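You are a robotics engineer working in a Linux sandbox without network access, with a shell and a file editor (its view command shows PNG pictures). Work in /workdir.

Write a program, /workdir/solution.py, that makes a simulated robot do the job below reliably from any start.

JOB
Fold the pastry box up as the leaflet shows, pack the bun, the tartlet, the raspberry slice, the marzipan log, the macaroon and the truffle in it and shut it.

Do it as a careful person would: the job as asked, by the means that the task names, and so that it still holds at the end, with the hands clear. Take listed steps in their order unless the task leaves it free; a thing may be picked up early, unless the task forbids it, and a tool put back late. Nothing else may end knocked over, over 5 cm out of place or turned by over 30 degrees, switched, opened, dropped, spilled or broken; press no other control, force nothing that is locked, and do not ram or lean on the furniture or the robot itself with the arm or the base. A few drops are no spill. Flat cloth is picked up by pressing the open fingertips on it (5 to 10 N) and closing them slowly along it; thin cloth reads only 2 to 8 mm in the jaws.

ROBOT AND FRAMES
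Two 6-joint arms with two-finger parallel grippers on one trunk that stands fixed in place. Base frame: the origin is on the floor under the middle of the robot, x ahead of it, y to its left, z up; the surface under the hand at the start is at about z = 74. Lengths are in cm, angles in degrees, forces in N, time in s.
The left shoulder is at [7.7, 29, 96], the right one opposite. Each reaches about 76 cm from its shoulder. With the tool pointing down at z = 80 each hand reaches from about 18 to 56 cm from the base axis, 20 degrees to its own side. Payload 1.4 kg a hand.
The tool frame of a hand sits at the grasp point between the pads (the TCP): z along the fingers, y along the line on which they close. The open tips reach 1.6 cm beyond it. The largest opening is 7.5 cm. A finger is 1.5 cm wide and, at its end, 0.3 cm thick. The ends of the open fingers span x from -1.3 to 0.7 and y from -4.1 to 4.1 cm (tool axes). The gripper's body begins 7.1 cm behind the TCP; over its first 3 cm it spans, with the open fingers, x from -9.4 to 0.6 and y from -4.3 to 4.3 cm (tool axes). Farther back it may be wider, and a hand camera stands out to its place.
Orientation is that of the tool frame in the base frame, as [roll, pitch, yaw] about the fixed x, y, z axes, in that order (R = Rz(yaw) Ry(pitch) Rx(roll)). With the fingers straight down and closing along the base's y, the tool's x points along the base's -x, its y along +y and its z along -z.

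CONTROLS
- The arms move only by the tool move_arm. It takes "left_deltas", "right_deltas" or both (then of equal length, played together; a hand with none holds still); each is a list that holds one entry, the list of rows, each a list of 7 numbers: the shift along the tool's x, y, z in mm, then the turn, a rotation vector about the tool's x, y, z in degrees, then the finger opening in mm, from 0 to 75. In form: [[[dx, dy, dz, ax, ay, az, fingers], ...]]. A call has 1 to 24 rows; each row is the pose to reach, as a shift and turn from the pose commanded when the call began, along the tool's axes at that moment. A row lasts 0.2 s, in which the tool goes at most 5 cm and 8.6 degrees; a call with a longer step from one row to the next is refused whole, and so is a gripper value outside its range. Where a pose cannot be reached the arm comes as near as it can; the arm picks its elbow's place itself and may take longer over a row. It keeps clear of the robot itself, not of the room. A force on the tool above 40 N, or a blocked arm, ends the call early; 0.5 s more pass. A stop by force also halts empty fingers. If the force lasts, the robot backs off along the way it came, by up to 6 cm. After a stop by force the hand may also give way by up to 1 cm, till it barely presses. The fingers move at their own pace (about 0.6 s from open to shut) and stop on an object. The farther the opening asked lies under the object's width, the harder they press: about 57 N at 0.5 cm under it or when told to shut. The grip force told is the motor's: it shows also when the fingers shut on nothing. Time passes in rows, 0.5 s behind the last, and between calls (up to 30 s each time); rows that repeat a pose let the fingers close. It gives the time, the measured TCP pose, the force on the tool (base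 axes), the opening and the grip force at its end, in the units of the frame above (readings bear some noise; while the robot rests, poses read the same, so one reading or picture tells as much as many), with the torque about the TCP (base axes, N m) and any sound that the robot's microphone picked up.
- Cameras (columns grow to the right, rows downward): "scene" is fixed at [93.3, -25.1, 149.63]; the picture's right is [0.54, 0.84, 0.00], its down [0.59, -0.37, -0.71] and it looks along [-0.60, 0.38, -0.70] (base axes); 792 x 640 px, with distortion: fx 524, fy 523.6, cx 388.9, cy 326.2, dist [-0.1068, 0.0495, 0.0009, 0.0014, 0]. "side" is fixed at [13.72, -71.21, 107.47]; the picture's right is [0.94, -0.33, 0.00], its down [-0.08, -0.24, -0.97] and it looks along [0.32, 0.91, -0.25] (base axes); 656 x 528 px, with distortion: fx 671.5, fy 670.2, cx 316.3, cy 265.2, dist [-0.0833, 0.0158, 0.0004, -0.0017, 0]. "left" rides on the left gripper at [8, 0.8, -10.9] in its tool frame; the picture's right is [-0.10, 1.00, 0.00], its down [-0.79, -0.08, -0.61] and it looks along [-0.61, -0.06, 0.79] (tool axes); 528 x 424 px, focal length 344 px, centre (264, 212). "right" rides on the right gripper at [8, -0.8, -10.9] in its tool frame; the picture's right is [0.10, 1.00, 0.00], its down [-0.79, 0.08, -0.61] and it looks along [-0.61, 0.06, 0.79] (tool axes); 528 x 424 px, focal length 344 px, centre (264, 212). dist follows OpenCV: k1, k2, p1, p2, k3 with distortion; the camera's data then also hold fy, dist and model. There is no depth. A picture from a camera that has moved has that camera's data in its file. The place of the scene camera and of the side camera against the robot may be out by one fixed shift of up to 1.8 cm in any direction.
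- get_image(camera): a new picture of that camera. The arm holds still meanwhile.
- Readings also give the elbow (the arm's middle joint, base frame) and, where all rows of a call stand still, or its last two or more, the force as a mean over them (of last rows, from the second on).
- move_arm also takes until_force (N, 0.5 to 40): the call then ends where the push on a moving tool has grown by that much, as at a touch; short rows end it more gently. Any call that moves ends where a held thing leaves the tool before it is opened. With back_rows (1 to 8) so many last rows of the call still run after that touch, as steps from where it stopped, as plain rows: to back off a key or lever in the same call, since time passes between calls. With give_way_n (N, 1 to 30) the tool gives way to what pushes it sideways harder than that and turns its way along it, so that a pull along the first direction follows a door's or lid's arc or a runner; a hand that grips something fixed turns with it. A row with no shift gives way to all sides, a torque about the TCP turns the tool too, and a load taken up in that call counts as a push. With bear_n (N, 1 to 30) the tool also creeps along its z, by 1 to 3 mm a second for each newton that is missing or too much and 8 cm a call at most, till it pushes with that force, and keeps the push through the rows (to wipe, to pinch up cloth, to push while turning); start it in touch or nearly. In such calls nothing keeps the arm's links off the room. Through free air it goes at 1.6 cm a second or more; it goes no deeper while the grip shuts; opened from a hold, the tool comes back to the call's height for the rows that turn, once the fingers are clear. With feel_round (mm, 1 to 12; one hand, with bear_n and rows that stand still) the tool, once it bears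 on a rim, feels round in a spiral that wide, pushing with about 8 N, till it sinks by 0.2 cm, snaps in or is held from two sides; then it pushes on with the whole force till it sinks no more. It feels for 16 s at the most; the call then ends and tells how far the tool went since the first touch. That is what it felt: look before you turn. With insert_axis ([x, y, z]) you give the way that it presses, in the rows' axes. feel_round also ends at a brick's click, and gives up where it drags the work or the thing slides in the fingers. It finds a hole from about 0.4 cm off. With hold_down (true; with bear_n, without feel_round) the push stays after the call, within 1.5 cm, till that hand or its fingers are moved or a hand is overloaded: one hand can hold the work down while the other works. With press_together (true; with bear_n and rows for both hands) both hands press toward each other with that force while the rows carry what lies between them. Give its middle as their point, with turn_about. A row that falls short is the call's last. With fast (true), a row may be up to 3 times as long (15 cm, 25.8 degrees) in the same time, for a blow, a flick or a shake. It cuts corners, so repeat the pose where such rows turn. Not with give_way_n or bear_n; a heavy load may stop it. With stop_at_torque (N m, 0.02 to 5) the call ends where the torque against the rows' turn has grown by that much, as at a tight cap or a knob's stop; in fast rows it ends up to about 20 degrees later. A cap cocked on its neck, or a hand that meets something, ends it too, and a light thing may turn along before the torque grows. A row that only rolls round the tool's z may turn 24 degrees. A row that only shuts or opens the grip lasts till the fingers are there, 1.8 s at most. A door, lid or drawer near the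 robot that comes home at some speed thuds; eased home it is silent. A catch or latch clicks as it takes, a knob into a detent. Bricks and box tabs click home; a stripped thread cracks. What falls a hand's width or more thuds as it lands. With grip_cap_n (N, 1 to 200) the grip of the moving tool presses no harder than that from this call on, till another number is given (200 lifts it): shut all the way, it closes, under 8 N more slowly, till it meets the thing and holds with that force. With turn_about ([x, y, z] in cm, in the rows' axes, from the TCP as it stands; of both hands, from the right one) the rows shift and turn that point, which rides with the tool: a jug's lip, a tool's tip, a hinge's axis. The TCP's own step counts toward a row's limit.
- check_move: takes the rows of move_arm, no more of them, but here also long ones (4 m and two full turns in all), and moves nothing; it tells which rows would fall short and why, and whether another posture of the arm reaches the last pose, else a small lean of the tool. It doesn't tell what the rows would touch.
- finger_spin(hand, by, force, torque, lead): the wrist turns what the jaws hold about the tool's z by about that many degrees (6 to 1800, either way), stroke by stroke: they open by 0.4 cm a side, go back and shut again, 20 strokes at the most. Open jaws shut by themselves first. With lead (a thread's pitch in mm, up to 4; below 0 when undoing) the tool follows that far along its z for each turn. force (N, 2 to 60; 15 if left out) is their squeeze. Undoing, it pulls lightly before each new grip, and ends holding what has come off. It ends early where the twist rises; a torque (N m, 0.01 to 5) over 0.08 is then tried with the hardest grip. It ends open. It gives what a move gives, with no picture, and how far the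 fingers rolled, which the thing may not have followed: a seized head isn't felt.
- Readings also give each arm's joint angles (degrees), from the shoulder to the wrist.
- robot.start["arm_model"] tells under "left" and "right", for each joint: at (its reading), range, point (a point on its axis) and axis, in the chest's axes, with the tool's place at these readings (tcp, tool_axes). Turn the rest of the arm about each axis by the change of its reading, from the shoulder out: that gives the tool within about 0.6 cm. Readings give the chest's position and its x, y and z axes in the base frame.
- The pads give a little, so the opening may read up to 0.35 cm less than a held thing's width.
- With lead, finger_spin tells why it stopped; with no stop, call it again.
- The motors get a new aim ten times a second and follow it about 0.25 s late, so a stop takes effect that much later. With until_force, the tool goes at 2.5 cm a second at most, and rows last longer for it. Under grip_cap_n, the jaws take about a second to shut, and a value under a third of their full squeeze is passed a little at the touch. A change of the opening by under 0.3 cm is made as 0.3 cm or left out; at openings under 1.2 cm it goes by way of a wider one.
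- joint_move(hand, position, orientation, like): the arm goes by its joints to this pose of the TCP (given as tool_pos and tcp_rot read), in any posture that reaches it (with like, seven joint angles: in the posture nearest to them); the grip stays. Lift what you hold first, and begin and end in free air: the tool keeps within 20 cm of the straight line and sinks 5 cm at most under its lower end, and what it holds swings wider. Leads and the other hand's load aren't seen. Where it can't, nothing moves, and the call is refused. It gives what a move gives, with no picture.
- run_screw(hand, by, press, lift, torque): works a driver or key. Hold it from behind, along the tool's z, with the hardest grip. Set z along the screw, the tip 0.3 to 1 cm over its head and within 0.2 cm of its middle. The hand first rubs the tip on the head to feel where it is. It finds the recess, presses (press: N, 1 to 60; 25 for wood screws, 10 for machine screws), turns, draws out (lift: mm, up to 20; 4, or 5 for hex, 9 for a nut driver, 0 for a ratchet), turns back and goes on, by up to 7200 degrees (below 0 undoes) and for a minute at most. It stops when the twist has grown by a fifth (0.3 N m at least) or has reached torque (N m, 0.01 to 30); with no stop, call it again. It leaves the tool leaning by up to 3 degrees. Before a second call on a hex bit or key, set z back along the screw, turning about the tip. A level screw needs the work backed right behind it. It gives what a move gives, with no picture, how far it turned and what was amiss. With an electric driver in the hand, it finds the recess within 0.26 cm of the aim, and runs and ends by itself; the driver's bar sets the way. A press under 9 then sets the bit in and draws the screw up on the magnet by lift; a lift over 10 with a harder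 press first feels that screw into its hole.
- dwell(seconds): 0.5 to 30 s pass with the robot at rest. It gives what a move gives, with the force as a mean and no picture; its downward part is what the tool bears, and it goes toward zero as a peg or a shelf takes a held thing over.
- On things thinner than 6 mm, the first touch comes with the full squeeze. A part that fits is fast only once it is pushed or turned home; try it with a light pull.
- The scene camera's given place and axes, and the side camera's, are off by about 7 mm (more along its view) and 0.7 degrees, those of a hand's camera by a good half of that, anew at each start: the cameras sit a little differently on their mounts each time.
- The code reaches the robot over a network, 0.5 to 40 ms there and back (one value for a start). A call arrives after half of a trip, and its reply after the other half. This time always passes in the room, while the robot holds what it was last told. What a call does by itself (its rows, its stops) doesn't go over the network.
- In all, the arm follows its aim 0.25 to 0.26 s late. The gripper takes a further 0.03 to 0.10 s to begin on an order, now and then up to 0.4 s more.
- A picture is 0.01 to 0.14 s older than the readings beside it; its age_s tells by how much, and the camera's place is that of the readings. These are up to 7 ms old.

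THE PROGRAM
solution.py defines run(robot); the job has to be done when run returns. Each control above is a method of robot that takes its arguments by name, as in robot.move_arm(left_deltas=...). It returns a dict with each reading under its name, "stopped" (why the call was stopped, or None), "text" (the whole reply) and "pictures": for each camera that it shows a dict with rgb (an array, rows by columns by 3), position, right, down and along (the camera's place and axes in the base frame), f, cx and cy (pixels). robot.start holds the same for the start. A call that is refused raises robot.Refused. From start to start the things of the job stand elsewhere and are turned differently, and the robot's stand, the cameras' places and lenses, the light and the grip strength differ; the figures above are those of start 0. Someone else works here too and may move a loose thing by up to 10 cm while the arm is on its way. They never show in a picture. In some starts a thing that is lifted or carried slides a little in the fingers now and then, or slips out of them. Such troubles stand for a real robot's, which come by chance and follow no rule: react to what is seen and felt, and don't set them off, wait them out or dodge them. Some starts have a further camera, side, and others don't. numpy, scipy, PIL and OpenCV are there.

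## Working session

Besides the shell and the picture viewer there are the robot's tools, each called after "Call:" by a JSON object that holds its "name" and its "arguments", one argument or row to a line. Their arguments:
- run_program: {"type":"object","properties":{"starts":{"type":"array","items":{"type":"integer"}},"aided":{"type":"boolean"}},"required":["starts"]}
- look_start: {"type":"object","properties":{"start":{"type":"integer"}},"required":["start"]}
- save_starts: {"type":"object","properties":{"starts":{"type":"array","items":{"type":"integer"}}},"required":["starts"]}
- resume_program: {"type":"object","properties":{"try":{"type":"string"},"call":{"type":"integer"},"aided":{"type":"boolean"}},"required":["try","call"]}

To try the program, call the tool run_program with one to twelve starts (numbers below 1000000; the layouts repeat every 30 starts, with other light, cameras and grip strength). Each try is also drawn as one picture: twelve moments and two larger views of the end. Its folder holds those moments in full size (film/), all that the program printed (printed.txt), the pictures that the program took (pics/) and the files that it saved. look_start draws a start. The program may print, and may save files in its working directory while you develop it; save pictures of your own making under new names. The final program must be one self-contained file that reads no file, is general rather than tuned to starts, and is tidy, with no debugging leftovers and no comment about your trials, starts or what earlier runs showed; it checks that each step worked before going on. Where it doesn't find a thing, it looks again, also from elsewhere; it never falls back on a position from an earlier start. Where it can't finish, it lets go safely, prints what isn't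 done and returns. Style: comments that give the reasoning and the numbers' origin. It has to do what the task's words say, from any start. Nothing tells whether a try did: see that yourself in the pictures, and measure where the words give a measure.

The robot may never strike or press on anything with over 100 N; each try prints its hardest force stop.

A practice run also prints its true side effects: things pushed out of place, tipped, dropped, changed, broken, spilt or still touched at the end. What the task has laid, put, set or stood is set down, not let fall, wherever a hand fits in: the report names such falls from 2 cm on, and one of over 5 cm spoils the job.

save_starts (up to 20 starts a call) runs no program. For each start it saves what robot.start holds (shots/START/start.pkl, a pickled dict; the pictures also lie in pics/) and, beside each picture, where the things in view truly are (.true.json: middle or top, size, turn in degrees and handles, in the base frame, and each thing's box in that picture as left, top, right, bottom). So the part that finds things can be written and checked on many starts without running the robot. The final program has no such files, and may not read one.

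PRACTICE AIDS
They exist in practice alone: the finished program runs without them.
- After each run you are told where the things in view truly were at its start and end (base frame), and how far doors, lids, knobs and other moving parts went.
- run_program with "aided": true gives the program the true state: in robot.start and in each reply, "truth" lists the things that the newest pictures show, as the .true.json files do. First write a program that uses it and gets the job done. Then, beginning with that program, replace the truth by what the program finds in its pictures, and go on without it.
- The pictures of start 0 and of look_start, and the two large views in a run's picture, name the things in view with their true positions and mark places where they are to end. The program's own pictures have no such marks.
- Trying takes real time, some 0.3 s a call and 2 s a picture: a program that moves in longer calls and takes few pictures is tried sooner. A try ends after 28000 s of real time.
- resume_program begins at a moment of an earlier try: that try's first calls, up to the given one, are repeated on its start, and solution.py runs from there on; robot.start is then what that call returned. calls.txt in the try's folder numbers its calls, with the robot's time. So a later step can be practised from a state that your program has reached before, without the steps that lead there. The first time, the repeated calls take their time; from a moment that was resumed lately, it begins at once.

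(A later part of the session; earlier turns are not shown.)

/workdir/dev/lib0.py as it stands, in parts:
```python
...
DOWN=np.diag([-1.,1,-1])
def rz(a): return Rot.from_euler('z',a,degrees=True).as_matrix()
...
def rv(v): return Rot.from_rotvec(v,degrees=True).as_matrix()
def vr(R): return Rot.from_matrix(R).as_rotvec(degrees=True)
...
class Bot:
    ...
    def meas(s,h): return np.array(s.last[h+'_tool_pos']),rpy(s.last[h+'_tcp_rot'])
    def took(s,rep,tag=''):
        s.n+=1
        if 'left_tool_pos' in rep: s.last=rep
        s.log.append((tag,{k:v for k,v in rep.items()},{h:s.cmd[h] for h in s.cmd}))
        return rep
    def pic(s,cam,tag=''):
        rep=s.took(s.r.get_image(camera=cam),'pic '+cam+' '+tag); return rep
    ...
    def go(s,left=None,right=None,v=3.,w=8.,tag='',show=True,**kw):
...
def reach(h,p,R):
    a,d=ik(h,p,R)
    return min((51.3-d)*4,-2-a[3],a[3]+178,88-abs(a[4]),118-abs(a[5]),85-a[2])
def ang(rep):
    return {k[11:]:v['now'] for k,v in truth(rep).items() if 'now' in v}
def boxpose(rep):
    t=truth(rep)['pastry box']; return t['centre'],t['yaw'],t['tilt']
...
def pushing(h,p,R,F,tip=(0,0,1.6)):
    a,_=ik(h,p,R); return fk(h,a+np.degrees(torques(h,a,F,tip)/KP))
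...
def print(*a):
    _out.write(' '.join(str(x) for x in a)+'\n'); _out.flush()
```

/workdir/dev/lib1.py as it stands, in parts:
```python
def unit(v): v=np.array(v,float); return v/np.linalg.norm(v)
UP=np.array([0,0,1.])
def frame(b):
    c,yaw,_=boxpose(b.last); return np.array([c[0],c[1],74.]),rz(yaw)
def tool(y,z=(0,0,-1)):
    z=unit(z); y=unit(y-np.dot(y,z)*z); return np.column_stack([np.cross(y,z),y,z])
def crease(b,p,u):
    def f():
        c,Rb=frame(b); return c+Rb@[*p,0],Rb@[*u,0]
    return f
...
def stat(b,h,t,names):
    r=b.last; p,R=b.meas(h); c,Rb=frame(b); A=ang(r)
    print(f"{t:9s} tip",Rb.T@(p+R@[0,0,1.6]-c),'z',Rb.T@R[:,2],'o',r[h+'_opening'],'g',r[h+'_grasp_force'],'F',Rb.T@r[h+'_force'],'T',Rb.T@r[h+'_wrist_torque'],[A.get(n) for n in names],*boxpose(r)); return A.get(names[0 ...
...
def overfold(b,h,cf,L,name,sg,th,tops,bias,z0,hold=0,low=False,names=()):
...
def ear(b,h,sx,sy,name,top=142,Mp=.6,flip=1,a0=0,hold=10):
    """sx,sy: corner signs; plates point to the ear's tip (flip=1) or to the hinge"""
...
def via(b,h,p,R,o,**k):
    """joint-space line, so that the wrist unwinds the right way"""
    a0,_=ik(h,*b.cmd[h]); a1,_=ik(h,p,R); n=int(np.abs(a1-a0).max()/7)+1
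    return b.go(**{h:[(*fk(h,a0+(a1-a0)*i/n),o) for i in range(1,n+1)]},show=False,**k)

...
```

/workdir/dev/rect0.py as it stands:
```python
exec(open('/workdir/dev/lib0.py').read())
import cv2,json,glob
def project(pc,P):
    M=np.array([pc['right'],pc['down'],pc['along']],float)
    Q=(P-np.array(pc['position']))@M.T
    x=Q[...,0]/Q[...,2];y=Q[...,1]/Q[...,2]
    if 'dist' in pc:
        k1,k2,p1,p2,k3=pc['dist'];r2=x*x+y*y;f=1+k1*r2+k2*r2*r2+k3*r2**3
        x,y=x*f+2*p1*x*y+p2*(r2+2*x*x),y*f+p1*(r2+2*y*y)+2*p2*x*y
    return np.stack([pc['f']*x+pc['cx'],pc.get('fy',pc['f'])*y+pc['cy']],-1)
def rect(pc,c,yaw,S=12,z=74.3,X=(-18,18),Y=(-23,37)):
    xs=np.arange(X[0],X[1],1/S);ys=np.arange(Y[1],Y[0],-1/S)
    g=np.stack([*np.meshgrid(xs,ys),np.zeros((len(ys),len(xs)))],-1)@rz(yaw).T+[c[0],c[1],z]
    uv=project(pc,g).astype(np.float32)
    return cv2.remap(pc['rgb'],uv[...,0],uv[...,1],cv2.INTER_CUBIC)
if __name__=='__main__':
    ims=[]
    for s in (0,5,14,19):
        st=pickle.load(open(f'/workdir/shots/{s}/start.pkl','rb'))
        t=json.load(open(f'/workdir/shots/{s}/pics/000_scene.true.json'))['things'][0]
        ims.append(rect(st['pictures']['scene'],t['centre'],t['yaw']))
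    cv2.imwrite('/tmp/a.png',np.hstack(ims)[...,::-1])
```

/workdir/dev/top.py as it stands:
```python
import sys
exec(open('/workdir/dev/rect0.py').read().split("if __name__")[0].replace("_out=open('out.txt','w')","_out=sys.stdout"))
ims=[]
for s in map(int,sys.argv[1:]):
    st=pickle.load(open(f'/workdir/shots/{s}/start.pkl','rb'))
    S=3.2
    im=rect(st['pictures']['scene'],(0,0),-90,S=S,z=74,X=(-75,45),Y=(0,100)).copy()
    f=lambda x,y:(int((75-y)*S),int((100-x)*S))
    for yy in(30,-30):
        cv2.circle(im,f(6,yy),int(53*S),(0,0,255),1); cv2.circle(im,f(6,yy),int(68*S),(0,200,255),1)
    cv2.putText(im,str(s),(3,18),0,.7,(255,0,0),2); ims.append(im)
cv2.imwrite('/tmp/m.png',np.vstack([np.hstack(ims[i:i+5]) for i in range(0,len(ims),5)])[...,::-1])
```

```bash
cd /workdir; python dev/top.py 0 1 2 3 4 5; python - <<'E'
import json
d=json.load(open('shots/0/pics/000_scene.true.json'))
print(json.dumps(d)[:6000])
E
```

```text
{"time_s": 0.0, "things": [{"name": "pastry box", "centre": [32.1, 24.5, 74.1], "size": [18.3, 16.3, 0.3], "yaw": -8.0, "tilt": 0, "foot_top_z": [74.0, 74.3], "box": [378, 289, 488, 368]}, {"name": "bun", "centre": [49.1, -23.4, 75.8], "size": [5.0, 5.0, 2.0], "yaw": 162.0, "tilt": 0, "foot_top_z": [74.8, 76.8], "box": [227, 485, 260, 517]}, {"name": "pastry box inside", "top": [32.1, 24.6, 74.3], "size": [15.6, 12.6], "yaw": -8.0}, {"name": "tartlet", "centre": [40.0, -20.3, 75.6], "size": [5.0, 5.0, 1.6], "yaw": 162.0, "tilt": 0, "foot_top_z": [74.8, 76.4], "box": [224, 433, 255, 462]}, {"name": "raspberry slice", "centre": [51.8, -15.3, 75.7], "size": [5.4, 3.2, 1.8], "yaw": 162.0, "tilt": 0, "foot_top_z": [74.8, 76.6], "box": [285, 469, 311, 509]}, {"name": "marzipan log", "centre": [42.7, -12.3, 75.9], "size": [5.4, 2.6, 2.2], "yaw":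 162.0, "tilt": 0, "foot_top_z": [74.8, 77.0], "box": [281, 421, 301, 456]}, {"name": "macaroon", "centre": [54.5, -7.2, 75.9], "size": [3.8, 3.8, 2.2], "yaw": 162.0, "tilt": 0, "foot_top_z": [74.8, 77.0], "box": [340, 466, 363, 490]}, {"name": "truffle", "centre": [45.4, -4.2, 75.9], "size": [3.3, 3.3, 2.2], "yaw": 162.0, "tilt": 0, "foot_top_z": [74.8, 77.0], "box": [331, 418, 350, 437]}, {"name": "pastry box front wall", "centre": [30.7, 14.0, 74.1], "moves": "turns", "axis": [-0.99, 0.14, 0.0], "pivot": [31.0, 16.4, 74.1], "now": -0.0, "shut_open": [90.0, 0.0], "box": [356, 310, 416, 377]}, {"name": "pastry box wall top", "centre": [30.3, 11.3, 74.1], "moves": "turns", "axis": [-0.99, 0.14, 0.0], "pivot": [30.4, 11.6, 74.1], "now": -0.0, "shut_open": [90.0, 0.0], "box": [355, 317, 392, 377]}, {"name": "pastry box inner wall", "centre": [30.0, 8.6, 74.1], "handles": [[29.8, 7.1, 74.1]], "moves": "turns", "axis": [-0.99, 0.14, 0.0], "pivot": [30.3, 11.0, 74.1], "now": -0.0, "shut_open": [90.0, 0.0], "box": [335, 317, 390, 384]}, {"name": "pastry box right front ear", "centre": [42.1, 12.3, 74.1], "handles": [[41.4, 10.1, 74.1]], "moves": "turns", "axis": [-0.99, 0.14, 0.0], "pivot": [42.6, 15.1, 74.1], "now": -0.0, "shut_open": [90.0, 0.0], "box": [390, 368, 428, 392]}, {"name": "pastry board", "centre": [47.2, -13.8, 74.4], "size": [20.0, 27.0, 0.8], "yaw": 162.0, "tilt": 0, "foot_top_z": [74.0, 74.8], "box": [211, 402, 390, 545]}, {"name": "pastry box left front ear", "centre": [19.2, 15.4, 74.1], "handles": [[19.9, 13.0, 74.1]], "moves": "turns", "axis": [-0.99, 0.14, 0.0], "pivot": [19.6, 18.3, 74.1], "now": -0.0, "shut_open": [90.0, 0.0], "box": [347, 297, 378, 317]}, {"name": "pastry box right side", "centre": [43.6, 22.9, 74.1], "moves": "turns", "axis": [-0.14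, -0.99, 0.0], "pivot": [41.2, 23.2, 74.1], "now": 0.0, "shut_open": [90.0, 0.0], "box": [418, 342, 500, 386]}, {"name": "pastry box left side", "centre": [20.7, 26.0, 74.1], "moves": "turns", "axis": [0.14, 0.99, 0.0], "pivot": [23.1, 25.7, 74.1], "now": 0.0, "shut_open": [90.0, 0.0], "box": [370, 276, 443, 309]}]}Traceback (most recent call last):
  File "/workdir/dev/top.py", line 12, in <module>
    cv2.imwrite('/tmp/m.png',np.vstack([np.hstack(ims[i:i+5]) for i in range(0,len(ims),5)])[...,::-1])
                             ~~~~~~~~~^^^^^^^^^^^^^^^^^^^^^^^^^^^^^^^^^^^^^^^^^^^^^^^^^^^^^^
    return _nx.concatenate(arrs, 0, dtype=dtype, casting=casting)
           ~~~~~~~~~~~~~~~^^^^^^^^^^^^^^^^^^^^^^^^^^^^^^^^^^^^^^^
ValueError: all the input array dimensions except for the concatenation axis must match exactly, but along dimension 1, the array at index 0 has size 1920 and the array at index 1 has size 384
```

```bash
cd /workdir; python dev/top.py 0 1 2 3 4 5 6 7 8 9 10 11 12 13 14; cp /tmp/m.png /tmp/m0.png;  python dev/top.py 15 16 17 18 19 20 21 22 23 24 25 26 27 28 29; cp /tmp/m.png /tmp/m1.png
```

```text
(no output)
```

View /tmp/m0.png

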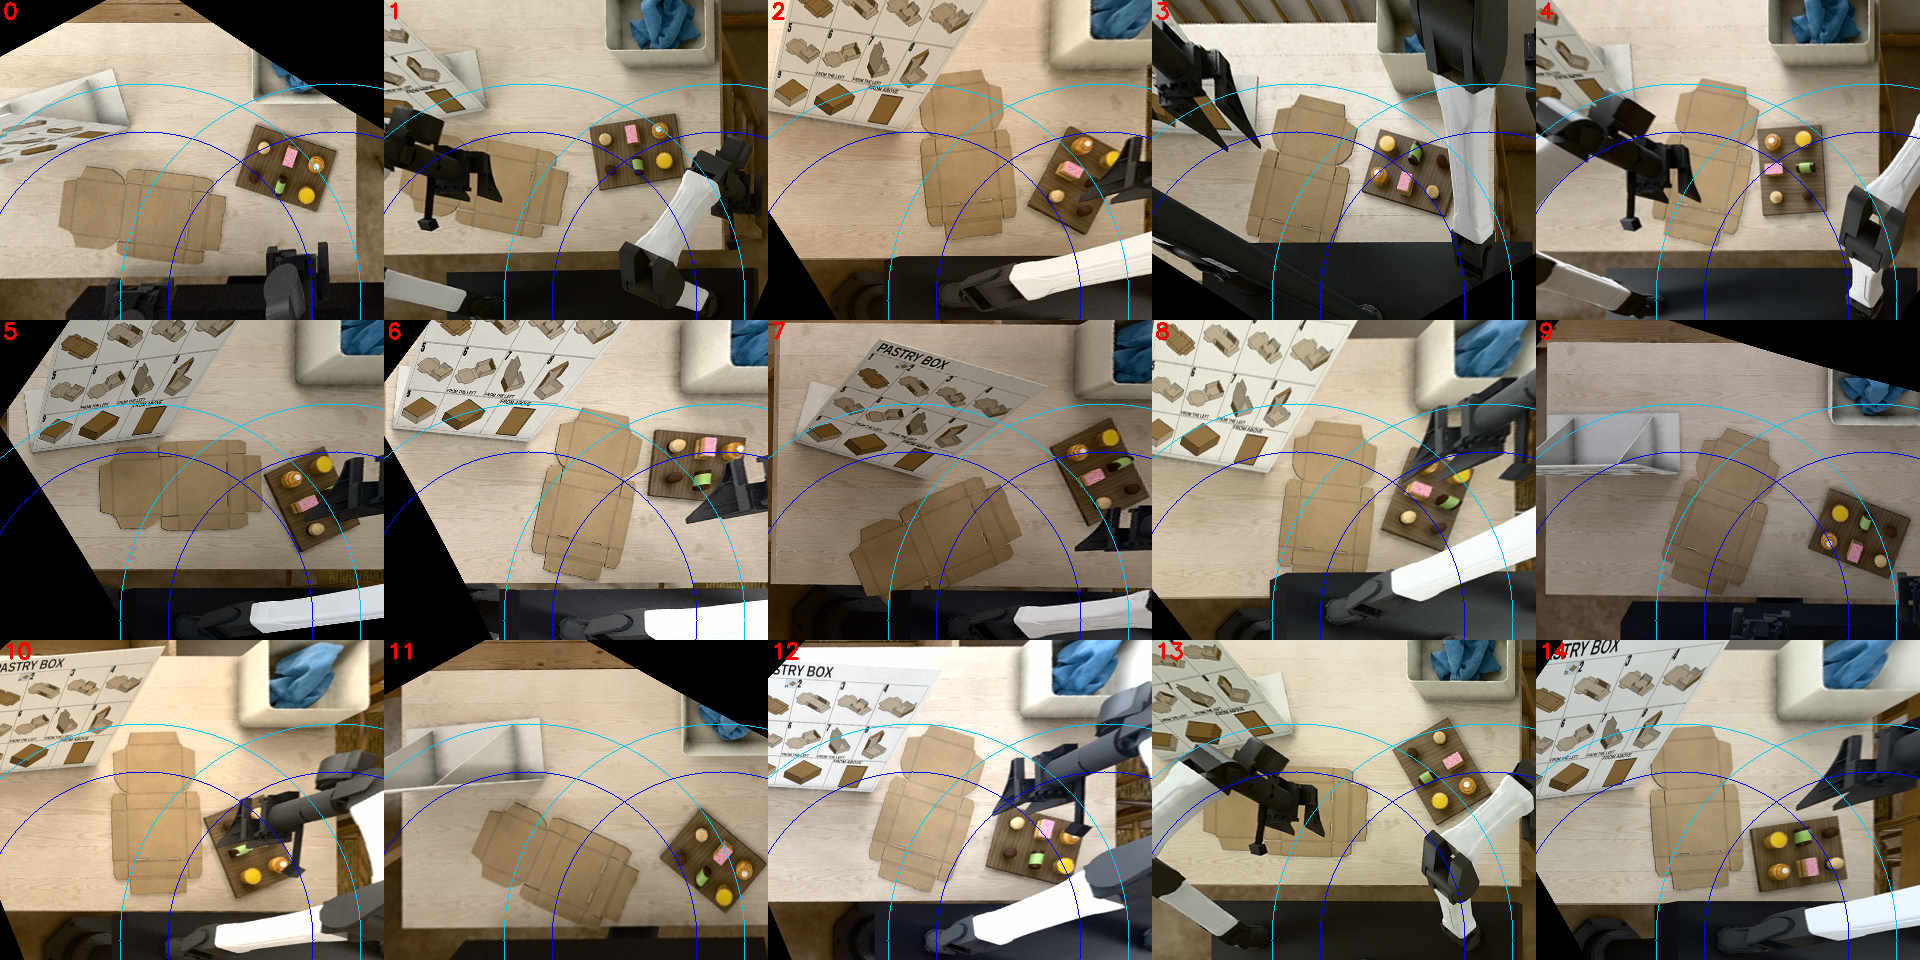

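View /workdir/start0/pics/000_side.png

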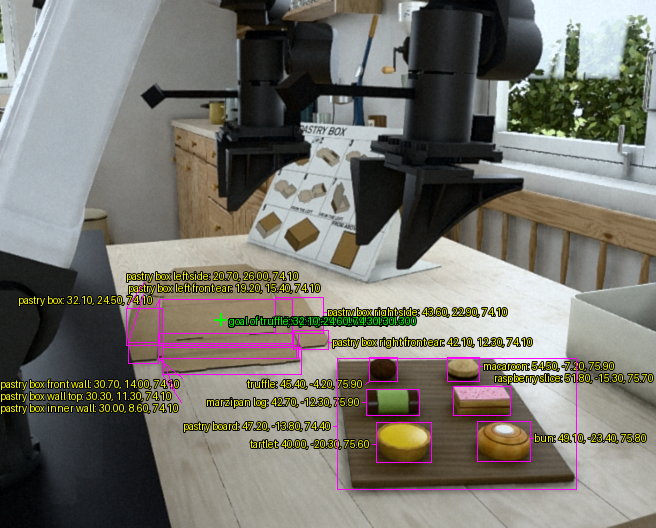

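```bash
cd /workdir; python - <<'E'
import json,glob
for s in range(30):
    T={}
    for f in glob.glob(f'shots/{s}/pics/*.true.json'):
        for t in json.load(open(f))['things']: T[t['name']]=t
    b=T['pastry box']; o=T.get('pastry board',{})
    print(s,b['centre'][:2],b['yaw'],'board',o.get('centre',[0,0])[:2],o.get('yaw'),[k for k in T if 'pastry' not in k and k not in('bun','tartlet','raspberry slice','marzipan log','macaroon','truffle')])
E
grep -n "drag" dev/e*.py | head; cat runs/018_start16/out.txt | head -70 | cut -c1-170
```

```text
0 [32.1, 24.5] -8.0 board [47.2, -13.8] 162.0 []
1 [43.3, 36.1] -12.0 board [0, 0] None []
2 [42.6, 13.8] -84.0 board [41.4, -19.4] -117.0 []
3 [37.6, 29.9] -104.0 board [0, 0] None []
4 [43.9, 24.2] -102.0 board [47.8, -4.1] -86.0 []
5 [49.2, 13.3] 2.0 board [44.6, -20.6] -64.0 []
6 [38.5, 13.4] -102.0 board [0, 0] None []
7 [34.0, 19.3] 24.0 board [0, 0] None []
8 [34.6, 22.0] -97.0 board [42.4, -8.7] -111.0 []
9 [33.6, 20.1] -109.0 board [33.7, -25.4] -20.0 []
10 [41.6, 25.3] -88.0 board [0, 0] None []
11 [29.8, 14.9] -24.0 board [33.6, -28.4] 140.0 []
12 [40.7, 25.4] -108.0 board [0, 0] None []
13 [45.7, 24.9] -1.0 board [0, 0] None []
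14 [41.2, 24.9] -86.0 board [33.3, -6.6] 9.0 []
15 [45.1, 24.0] -93.0 board [0, 0] None []
16 [35.6, 22.9] 8.0 board [0, 0] None []
17 [40.8, 26.6] -99.0 board [39.2, -11.3] 162.0 []
18 [37.1, 5.6] -80.0 board [31.0, -26.6] 103.0 []
19 [44.1, 20.4] 36.0 board [44.9, -13.0] 94.0 []
20 [42.0, 15.9] -92.0 board [46.0, -19.4] -35.0 []
21 [30.0, 27.5] -27.0 board [0, 0] None []
22 [40.8, 15.5] -17.0 board [45.3, -20.9] -70.0 []
23 [40.3, 18.9] -96.0 board [33.4, -9.0] -78.0 []
24 [41.5, 37.7] 38.0 board [0, 0] None []
25 [47.8, 22.2] 19.0 board [47.2, -21.0] -159.0 []
26 [46.3, 25.8] 11.0 board [44.7, -7.3] 61.0 []
27 [44.3, 17.4] -90.0 board [0, 0] None []
28 [44.1, 26.8] 16.0 board [0, 0] None []
29 [41.9, 23.5] -96.0 board [31.3, -11.3] -7.0 []
dev/e4.py:40:    print('drag'); c,Rb,D=frame()
== wall top sg -1 -30.556915849100164 28.676049848442887 call 1
level    A 3.46 -0.07 B -4.01 0.01 roll -0.6 o 7.47 g 0.1 F 1 19 ang [0.0, 0.0] 35.6 22.9 8.0
close    A 5.80 -0.38 B -1.24 -0.08 roll -1.8 o 7.05 g 12.0 F 0 24 ang [0.5, 0.1] 35.6 22.8 8.0
roll 9   A 5.51 0.76 B -1.41 -0.11 roll 7.8 o 6.97 g 15.0 F 0 26 ang [8.0, 7.3] 35.6 22.8 8.0
roll 17  A 5.00 1.59 B -1.51 -0.18 roll 15.8 o 6.75 g 10.9 F 1 25 ang [13.9, 13.6] 35.6 22.8 8.0
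held     A 5.00 1.61 B -1.51 -0.17 roll 15.9 o 6.75 g 10.3 F 1 26 ang [13.9, 13.6] 35.6 22.8 8.0
back     A 5.61 0.77 B -1.89 0.87 roll -0.2 o 7.5 g 0.1 F 0 -2 ang [0.6, -0.5] 35.5 22.9 8.0
close    A 5.78 -0.37 B -1.31 -0.07 roll -1.8 o 7.1 g 14.0 F 1 24 ang [0.6, -0.4] 35.5 22.8 8.0
roll 9   A 5.43 0.74 B -1.54 -0.15 roll 7.9 o 7.03 g 9.2 F 1 26 ang [7.9, 7.4] 35.5 22.8 8.0
roll 17  A 4.91 1.65 B -1.72 -0.18 roll 16.0 o 6.88 g 10.6 F 2 26 ang [14.1, 13.8] 35.5 22.8 8.0
held     A 4.92 1.65 B -1.71 -0.18 roll 16.0 o 6.88 g 10.4 F 2 26 ang [14.1, 13.8] 35.5 22.8 8.0
back     A 5.78 1.15 B -1.69 1.21 roll 0.2 o 7.47 g 0.0 F -5 1 ang [0.6, -0.5] 35.4 22.9 8.0
close    A 5.84 -0.36 B -1.15 -0.06 roll -1.8 o 7.0 g 8.6 F 0 23 ang [0.6, -0.4] 35.5 22.8 8.0
roll 9   A 5.51 0.78 B -1.33 -0.12 roll 8.1 o 6.9 g 11.8 F 2 26 ang [7.9, 7.4] 35.5 22.8 8.0
roll 17  A 5.04 1.58 B -1.51 -0.19 roll 15.8 o 6.78 g 13.3 F 1 25 ang [13.6, 13.5] 35.5 22.8 8.0
held     A 5.04 1.60 B -1.48 -0.18 roll 15.9 o 6.75 g 12.2 F 1 25 ang [13.6, 13.5] 35.5 22.8 8.0
back     A 5.75 0.77 B -1.70 0.87 roll -0.2 o 7.45 g 0.1 F 2 -3 ang [0.6, -0.5] 35.4 22.8 8.0
close    A 5.83 -0.39 B -1.21 -0.09 roll -1.8 o 7.05 g 13.3 F 0 24 ang [0.6, -0.4] 35.5 22.7 8.0
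roll 9   A 5.41 0.74 B -1.49 -0.13 roll 7.8 o 6.95 g 10.0 F 2 23 ang [7.8, 7.2] 35.5 22.7 8.0
roll 17  A 4.98 1.58 B -1.64 -0.18 roll 15.5 o 6.85 g 11.1 F 2 25 ang [13.5, 13.3] 35.5 22.7 8.0
held     A 4.98 1.60 B -1.62 -0.17 roll 15.6 o 6.83 g 10.4 F 1 26 ang [13.5, 13.3] 35.5 22.7 8.0
back     A 5.83 0.88 B -1.67 0.98 roll -0.1 o 7.5 g 0.1 F 3 -3 ang [0.6, -0.4] 35.4 22.7 8.0
grip      tip [ -0.02 -15.94   1.09] z [ 0.    0.27 -0.96] o 0.0 g 35.9 F [ 2.08 -1.    0.5 ] T [-0.01  0.03 -0.04] [0.5, -0.4] [35.3, 23.5, 74.2] 8.0 0
top 150   tip [  0.02 -13.88  -0.24] z [ 0.   -0.84 -0.54] o 0.0 g 36.0 F [ 1.05 -1.86  5.3 ] T [-0.02  0.05  0.04] [-0.0, 0.1] [34.9, 25.7, 74.2] 8.0 0
free      tip [  0.17 -15.25   8.53] z [-0.01  0.02 -1.  ] o 4.0 g 0.0 F [-5.86  3.55  0.2 ] T [ 0.02 -0.09  0.02] [-0.0, 0.1] [34.8, 25.9, 74.2] 8.0 0
(-1, np.float64(-0.5995597076447347), np.float64(-0.02985135122794702))
== lid flap sg 1 35.44370037837422 -42.52463208175311 call 39
level    A 3.73 0.46 B -3.74 0.32 roll 1.1 o 7.47 g 0.1 F 1 20 ang [-0.2] 34.8 25.9 8.0
close    A 5.06 0.17 B -2.02 0.07 roll -0.3 o 7.08 g 9.9 F 1 22 ang [0.6] 34.8 26.0 8.0
roll 9   A 4.74 1.15 B -2.16 0.13 roll 7.3 o 6.97 g 13.0 F 4 24 ang [14.2] 34.8 26.0 8.0
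roll 17  A 4.14 2.12 B -2.39 0.21 roll 15.2 o 6.8 g 10.9 F 3 25 ang [29.3] 34.8 26.0 8.0
held     A 4.14 2.12 B -2.37 0.21 roll 15.2 o 6.78 g 10.3 F 3 26 ang [29.4] 34.8 26.0 8.0
back     A 5.12 1.42 B -2.35 1.26 roll 0.1 o 7.47 g 0.0 F -1 -1 ang [11.3] 34.8 25.9 8.0
close    A 4.92 0.17 B -2.18 0.07 roll -0.3 o 7.1 g 8.6 F -0 22 ang [11.1] 34.8 26.0 8.0
roll 15  A 4.01 1.80 B -2.49 0.19 roll 12.8 o 6.7 g 14.3 F 1 25 ang [36.5] 34.8 26.0 8.0
roll 30  A 2.62 3.10 B -1.77 0.51 roll 29.4 o 5.1 g 6.8 F 1 22 ang [59.8] 34.8 25.8 8.0
roll 45  A 1.69 3.21 B -0.97 0.54 roll 44.0 o 3.77 g 8.1 F 4 25 ang [64.2] 34.9 25.3 8.0
held     A 1.72 3.14 B -0.75 0.63 roll 44.4 o 3.52 g 10.8 F 5 23 ang [60.0] 34.9 25.0 8.0
back     A 5.59 1.49 B -1.85 1.29 roll 0.4 o 7.45 g 0.0 F -2 -1 ang [31.8] 35.0 24.6 8.0
grip      tip [ 0.32 30.3   2.93] z [ 0.01 -0.27 -0.96] o 0.2 g 53.0 F [-3.73 -2.45  6.1 ] T [-0.18 -0.06 -0.12] [69.2] [35.5, 23.4, 74.2] 9.0 0
top 141   tip [ 0.32 26.12  2.44] z [ 0.02  0.79 -0.62] o 0.2 g 53.0 F [-1.68 -1.88 11.  ] T [0.11 0.19 0.13] [140.4] [35.4, 23.4, 74.2] 8.0 0
free      tip [-0.34 27.91  9.06] z [ 0.    0.02 -1.  ] o 4.0 g 0.2 F [ 4.12  2.75 -0.8 ] T [-0.05  0.07 -0.07] [83.2] [35.1, 23.6, 74.2] 8.0 0
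== left lid wing sg 1 7.144400439814113 5.0262651453605685 call 64
level    A 3.60 0.16 B -3.86 0.10 roll 0.4 o 7.47 g 0.1 F -3 16 ang [-0.2] 35.1 23.6 8.0
NOTE ["left hand out of reach, approached as far as the arm can: row 2 (row 2: the arm would meet the robot's body; short by 0.4 cm and 1.0 degrees)"]
NOTE ["left hand out of reach, approached as far as the arm can: row 1 (row 1: the arm would meet the robot's body; short by 0.4 cm and 0.0 degrees)"]
NOTE ["left hand out of reach, approached as far as the arm can: row 1 (row 1: the arm would meet the robot's body; short by 2.6 cm and 5.0 degrees)"]
close    A 3.49 1.29 B -2.26 1.46 roll -2.1 o 5.75 g 0.1 F 0 0 ang [-0.0] 35.1 23.6 8.0
roll 9   A 1.29 0.39 B -0.96 0.05 roll 8.4 o 2.27 g 0.0 F 1 24 ang [0.3] 35.0 23.6 8.0
back     A 5.40 1.28 B -2.07 1.12 roll 0.8 o 7.47 g 0.1 F -4 -2 ang [0.5] 35.1 23.5 8.0
NOTE ["left hand out of reach, approached as far as the arm can: row 3 (row 3: the arm would meet the robot's body; short by 0.6 cm and 1.0 degrees)"]
NOTE ["left hand out of reach, approached as far as the arm can: row 1 (row 1: the arm would meet the robot's body; short by 2.1 cm and 5.0 degrees)"]
close    A 4.14 0.09 B -1.56 0.24 roll -1.9 o 5.7 g 0.8 F -2 3 ang [1.2] 35.4 23.5 8.0
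roll 9   A 3.84 0.83 B -0.94 0.00 roll 9.4 o 4.85 g 13.1 F 2 26 ang [15.0] 35.6 23.5 8.0
roll 17  A 1.73 0.78 B -0.92 0.05 roll 15.0 o 2.75 g 0.0 F 1 23 ang [2.7] 35.6 23.5 8.0
NOTE ["left hand out of reach, approached as far as the arm can: row 5 (row 5: the arm would meet the robot's body; short by 1.3 cm and 6.0 degrees)"]
STOPPED stopped in row 5 (left hand): the arm was blocked (hand on something outside); the commanded pose is now the measured one
back     A 6.42 2.40 B -0.74 0.29 roll 16.0 o 7.47 g 0.1 F 1 2 ang [2.8] 35.5 23.5 8.0
NOTE ["left hand out of reach, approached as far as the arm can: row 3 (row 3: the arm would meet the robot's body; short by 0.5 cm and 1.0 degrees)"]
NOTE ["left hand out of reach, approached as far as the arm can: row 1 (row 1: the arm would meet the robot's body; short by 2.3 cm and 5.0 degrees)"]
close    A 4.30 0.01 B -2.44 0.20 roll -2.0 o 6.75 g 6.1 F 0 6 ang [3.6] 35.6 23.5 8.0
roll 9   A 4.23 1.00 B -1.78 -0.05 roll 9.5 o 6.1 g 8.5 F 2 29 ang [18.3] 35.7 23.5 8.0
roll 17  A 3.69 1.71 B -1.95 0.01 roll 16.4 o 5.9 g 14.8 F 2 28 ang [30.3] 35.7 23.5 8.0
held     A 3.69 1.71 B -1.93 0.01 roll 16.4 o 5.88 g 13.1 F 2 27 ang [30.4] 35.7 23.5 8.0
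STOPPED stopped in row 5 (left hand): the arm was blocked (hand on something outside); the commanded pose is now the measured one
back     A 5.68 1.34 B -1.72 0.27 roll 7.8 o 7.47 g 0.1 F 3 2 ang [12.7] 35.7 23.4 8.0
NOTE ["left hand out of reach, approached as far as the arm can: row 4 (row 4: the arm would meet the robot's body; short by 0.8 cm and 2.0 degrees)"]
NOTE ["left hand out of reach, approached as far as the arm can: row 1 (row 1: the arm would meet the robot's body; short by 2.2 cm and 5.0 degrees)"]
close    A 4.09 0.04 B -2.11 0.20 roll -1.9 o 6.2 g 2.3 F -2 2 ang [14.4] 35.8 23.4 7.0
roll 15  A 3.50 1.36 B -1.52 -0.01 roll 14.9 o 5.2 g 12.2 F 2 28 ang [39.8] 35.9 23.4 7.0
```

View /tmp/m1.png

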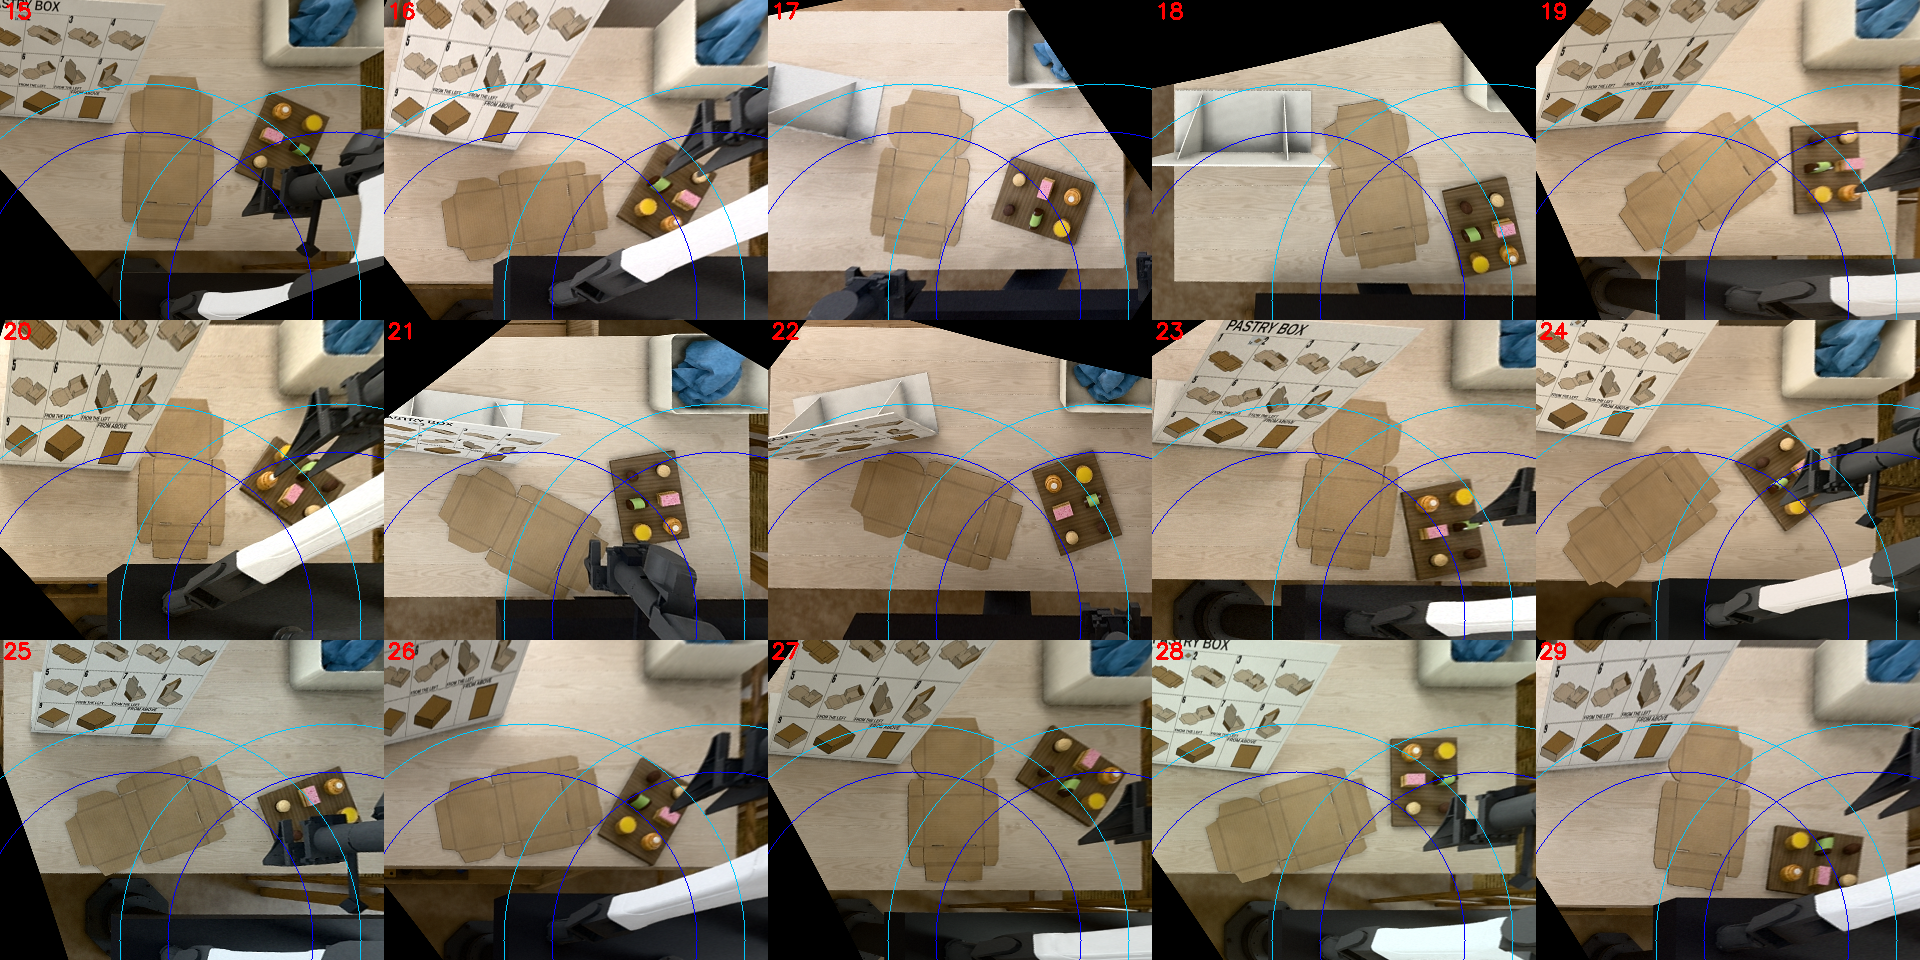

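```bash
cd /workdir
cat > dev/lib2.py <<'E'
def G(b,h,way,**k): return b.go(**{h:way},show=False,**k)
def drag(b,h,goal,at=(0,0),P=14,sg=1,u=(0,1)):
    c,Rb=frame(b); yaw=boxpose(b.last)[1]
    def pose(c,yaw,z,F=None):
        R=tool(sg*rz(yaw)@[*u,0]); p=np.array([c[0],c[1],74.3+z+1.6])+rz(yaw)@[*at,0]
        return (*pushing(h,p,R,F),75) if F is not None else (p,R,75)
    via(b,h,*pose(c,yaw,9)); G(b,h,[pose(c,yaw,1.5)]); G(b,h,[pose(c,yaw,0),pose(c,yaw,0,[0,0,-P])],v=.7); stat(b,h,'press',['lid'])
    d=np.array([*goal[:2],74])-c; F=unit(d)*.5*P+[0,0,-P]; n=int(max(np.linalg.norm(d)/.8,abs(goal[2]-yaw)/2))+2
    G(b,h,[pose(c+d*t,yaw+(goal[2]-yaw)*t,0,F) for t in np.linspace(0,1,n)]); stat(b,h,'dragged',['lid'])
    G(b,h,[pose(goal,goal[2],0,[0,0,-P]),pose(goal,goal[2],0),pose(goal,goal[2],9)],v=1.5); stat(b,h,'up',['lid'])
def level(b,h,cf,sg,back=4):
    c,u=cf(); R0=tool(sg*u); ax=np.cross(u,UP); p=c-u*(back-3.75)+UP*1.9
    via(b,h,p+UP*9,R0,75,grip_cap_n=200); G(b,h,[(p+UP*2,R0,75)])
    G(b,h,[(p,R0,75),(*pushing(h,p,R0,[0,0,-20]),75)],v=.7)
    q,R=b.meas(h); bias=vr(R@R0.T)@ax; z0=(q+R@[0,0,1.6])[2]-74
    G(b,h,[(p,R0,75),(p+UP*1.2,R0,75)],v=1); print('level',round(bias,2),round(z0,2)); return bias,z0
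def pinch2(b,h,cf,L,name,sg,lev,plan,P=27,clear=.9,N=14,PA=4,goal=25,names=(),bmax=3):
    bias,z0=lev; c,u=cf(); R0=tool(sg*u); ax=np.cross(u,UP)
    def pose(bb,phi,o,F,dz=0,share=0):
        R=rv(ax*(phi+bias))@R0; tip=np.array([0,-sg*(o/2+.15),1.6]); p=c-u*(bb+.15)+UP*(z0+dz)-R@tip
        return (*pushing(h,p,R,F,tip*[1,1-2*share,1]),o*10) if F is not None else (p,R,o*10)
    def show(t,r):
        p,R=b.meas(h); o=r[h+'_opening']; A=p+R@[0,sg*o/2,1.6]-c; B=p+R@[0,-sg*o/2,1.6]-c
        print(f"{t:8s} A {A@u:.2f} {A[2]:.2f} B {B@u:.2f} {B[2]:.2f} roll {vr(R@R0.T)@ax-bias:.1f} o {o} g {r[h+'_grasp_force']} F {np.array(r[h+'_force'])@u:.0f} {r[h+'_force'][2]:.0f} ang {[ang(r).get(n) for n in (name,*names)]}",*boxpose(r)[0][:2],boxpose(r)[1]); return ang(r).get(name,-9)+(ang(r).get('inner wall',0) if name=='wall top' else 0)
    F=[0,0,-P]; th=0
    for rolls in plan:
      c,u=cf(); bb=min(7.5-L*np.cos(np.radians(th))-clear,bmax); P0=21; sh=PA/(P0+PA)
      G(b,h,[pose(bb,-2.3,7.5,None,1.2)],v=1)
      G(b,h,[pose(bb,-2.3,7.5,None),pose(bb,-2.3,7.5,[0,0,-P0-PA],share=sh)],v=.7)
      p=pose(bb,-2.5,7.5-clear,[0,0,-P0-PA],share=sh)
      r=G(b,h,[(p[0],p[1],0)]*8,grip_cap_n=N); show('close',r)
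      for phi in rolls:
        pb,Rb=b.meas(h); o=b.last[h+'_opening']; bb=-(pb+Rb@[0,-sg*o/2,1.6]-c)@u
        p=pose(bb,phi,o,F)
        r=G(b,h,[(p[0],p[1],0)]*2,w=2.5); a=show(f'roll {phi}',r)
        if r[h+'_grasp_force']<1.5 or r[h+'_opening']<2: break
      else: r=b.took(b.r.dwell(seconds=6)); show('held',r)
      o=min(7.5,r[h+'_opening']+1.5)
      r=G(b,h,[pose(bb,phi,o,F),pose(bb,phi,o,F),pose(bb,phi,7.5,None,.2),pose(bb,phi,7.5,None,.8),pose(bb,0,7.5,None,1.5)],grip_cap_n=200); th=show('back',r)
      if th>goal: break
    return th
def flap(b,h,p,u,L,name,top=141,names=(),plan=[(9,17),(15,30),(15,30,45),(15,30,45)],sg=None):
    cf=crease(b,p,u); c,uu=cf(); ax=np.cross(uu,UP)
    def score(sg): return min(reach(h,c+uu*e+UP*2,rv(ax*a)@tool(sg*uu)) for a,e in((0,2),(45,0),(-15,2),(52,-2)))
    sg=sg or max((1,-1),key=score); print('==',name,'sg',sg,round(score(1)),round(score(-1)),'call',b.n)
    lev=level(b,h,cf,sg); th=pinch2(b,h,cf,L,name,sg,lev,plan,names=names,goal=20)
    overfold(b,h,cf,L,name,sg,th,[top],*lev,low=True,hold=8,names=names); return sg,lev
def ear2(b,h,sx,sy,top=142):
    name=('left' if sx<0 else 'right')+(' front' if sy<0 else ' back')+' ear'
    c,Rb=frame(b); H=c+Rb@[9.15*sx,7.82*sy,0]; d=Rb@[0,sy,0]
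    def sc(flip):
        out=[]
        for a in np.linspace(0,top,15):
            Q=rz(a*sx*sy); x=-flip*Q@d; R=np.column_stack([x,np.cross(-UP,x),-UP]); out.append(reach(h,H+Q@d*(2.2 if flip>0 else 4.6)+UP*2.8,R))
        return round(min(out))
    print('==',name,'call',b.n,sc(1),sc(-1)); flip=max((1,-1),key=sc)
    ear(b,h,sx,sy,name,flip=flip,hold=8,top=top)
E
cat > dev/e10.py <<'E'
def main(robot,b):
    h='left'
    b.go(right=[([25,-35,100],DOWN,75)],show=False)
    drag(b,h,(41,29,0)); b.pic(h)
    flap(b,h,(9.15,0),(1,0),4.8,'right side'); b.pic(h)
    flap(b,h,(-9.15,0),(-1,0),4.8,'left side'); b.pic(h)
    for sx,sy in((1,1),(-1,1),(-1,-1),(1,-1)): ear2(b,h,sx,sy); b.pic(h)
    b.pic('scene')
E
cat dev/lib0.py dev/lib1.py dev/lib2.py dev/e10.py > solution.py
```

```text
(no output)
```

Call:
{"name": "run_program", "arguments": {
  "starts": [13],
  "aided": true
}}

```text
start 13: the program ran to its end; ended at 263 s after 101 calls; force stops 2, the hardest at 40 N; side effects: none; picture: runs/019_start13/film.png
truly, at the start (base frame, cm): pastry box middle [45.7, 24.9, 74.1], turned -1.0 degrees; bun middle [53.2, -25.6, 75.8], turned 120.0 degrees; pastry box inside top [45.7, 25.0, 74.3], turned -1.0 degrees; tartlet middle [48.4, -17.3, 75.6], turned 120.0 degrees; raspberry slice middle [60.6, -21.3, 75.7], turned 120.0 degrees; marzipan log middle [55.7, -13.0, 75.9], turned 120.0 degrees; macaroon middle [67.9, -17.0, 75.9], turned 120.0 degrees; truffle middle [63.1, -8.7, 75.9], turned 120.0 degrees; pastry box left front ear middle [33.9, 14.4, 74.1], turned to -0.0 degrees (shut 90.0, open 0.0); pastry box inner wall middle [45.3, 8.9, 74.1], turned to -0.0 degrees (shut 90.0, open 0.0); pastry box wall top middle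 [45.3, 11.5, 74.1], turned to -0.0 degrees (shut 90.0, open 0.0); pastry box front wall middle [45.4, 14.3, 74.1], turned to -0.0 degrees (shut 90.0, open 0.0); pastry box left side middle [34.1, 25.2, 74.1], turned to 0.0 degrees (shut 90.0, open 0.0); pastry box right front ear middle [57.0, 13.8, 74.1], turned to -0.0 degrees (shut 90.0, open 0.0); pastry box left back ear middle [34.4, 35.7, 74.1], turned to 0.0 degrees (shut 90.0, open 0.0); pastry box right side middle [57.2, 24.6, 74.1], turned to 0.0 degrees (shut 90.0, open 0.0)
truly, at the end (base frame, cm): pastry box middle [39.8, 28.8, 74.1], turned -11.0 degrees; bun middle [53.2, -25.6, 75.8], turned 120.0 degrees; pastry box inside top [39.8, 29.0, 74.3], turned -11.0 degrees; tartlet middle [48.4, -17.3, 75.6], turned 120.0 degrees; raspberry slice middle [60.6, -21.3, 75.7], turned 120.0 degrees; marzipan log middle [55.7, -13.0, 75.9], turned 120.0 degrees; macaroon middle [67.9, -17.0, 75.9], turned 120.0 degrees; truffle middle [63.1, -8.7, 75.9], turned 120.0 degrees; pastry box front wall middle [37.8, 18.4, 74.2], turned to 0.2 degrees (shut 90.0, open 0.0); pastry box wall top middle [37.3, 15.7, 74.2], turned to -0.0 degrees (shut 90.0, open 0.0); pastry box right front ear middle [49.1, 16.2, 74.8], turned to 0.7 degrees (shut 90.0, open 0.0); pastry box inner wall middle [36.9, 13.1, 74.2], turned to -0.0 degrees (shut 90.0, open 0.0); pastry box right side middle [51.1, 26.7, 74.8], turned to 15.0 degrees (shut 90.0, open 0.0); pastry box left front ear middle [26.5, 20.4, 74.2], turned to 0.3 degrees (shut 90.0, open 0.0); pastry box left side middle [28.4, 30.9, 74.2], turned to 0.2 degrees (shut 90.0, open 0.0); pastry box back wall middle [41.7, 39.2, 74.1], turned to 0.0 degrees (shut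 90.0, open 0.0)
truly, parts that move: pastry box left front ear turns from 90 (shut) to 0 (open) degrees: -0 at the start, -0 to 0.3 on the way, 0.3 at the end; pastry box inner wall turns from 90 (shut) to 0 (open) degrees: -0 at the start, -0 to -0 on the way, -0 at the end; pastry box wall top turns from 90 (shut) to 0 (open) degrees: -0 at the start, -0 to -0 on the way, -0 at the end; pastry box front wall turns from 90 (shut) to 0 (open) degrees: -0 at the start, -0 to 0.3 on the way, 0.2 at the end; pastry box left side turns from 90 (shut) to 0 (open) degrees: 0 at the start, 0 to 0.2 on the way, 0.2 at the end; pastry box right front ear turns from 90 (shut) to 0 (open) degrees: -0 at the start, -0 to 1.3 on the way, 0.7 at the end; pastry box left back ear turns from 90 (shut) to 0 (open) degrees: 0 at the start, 0 to 0.4 on the way, 0.3 at the end; pastry box right side turns from 90 (shut) to 0 (open) degrees: 0 at the start, -0.1 to 44.4 on the way, 15 at the end
```

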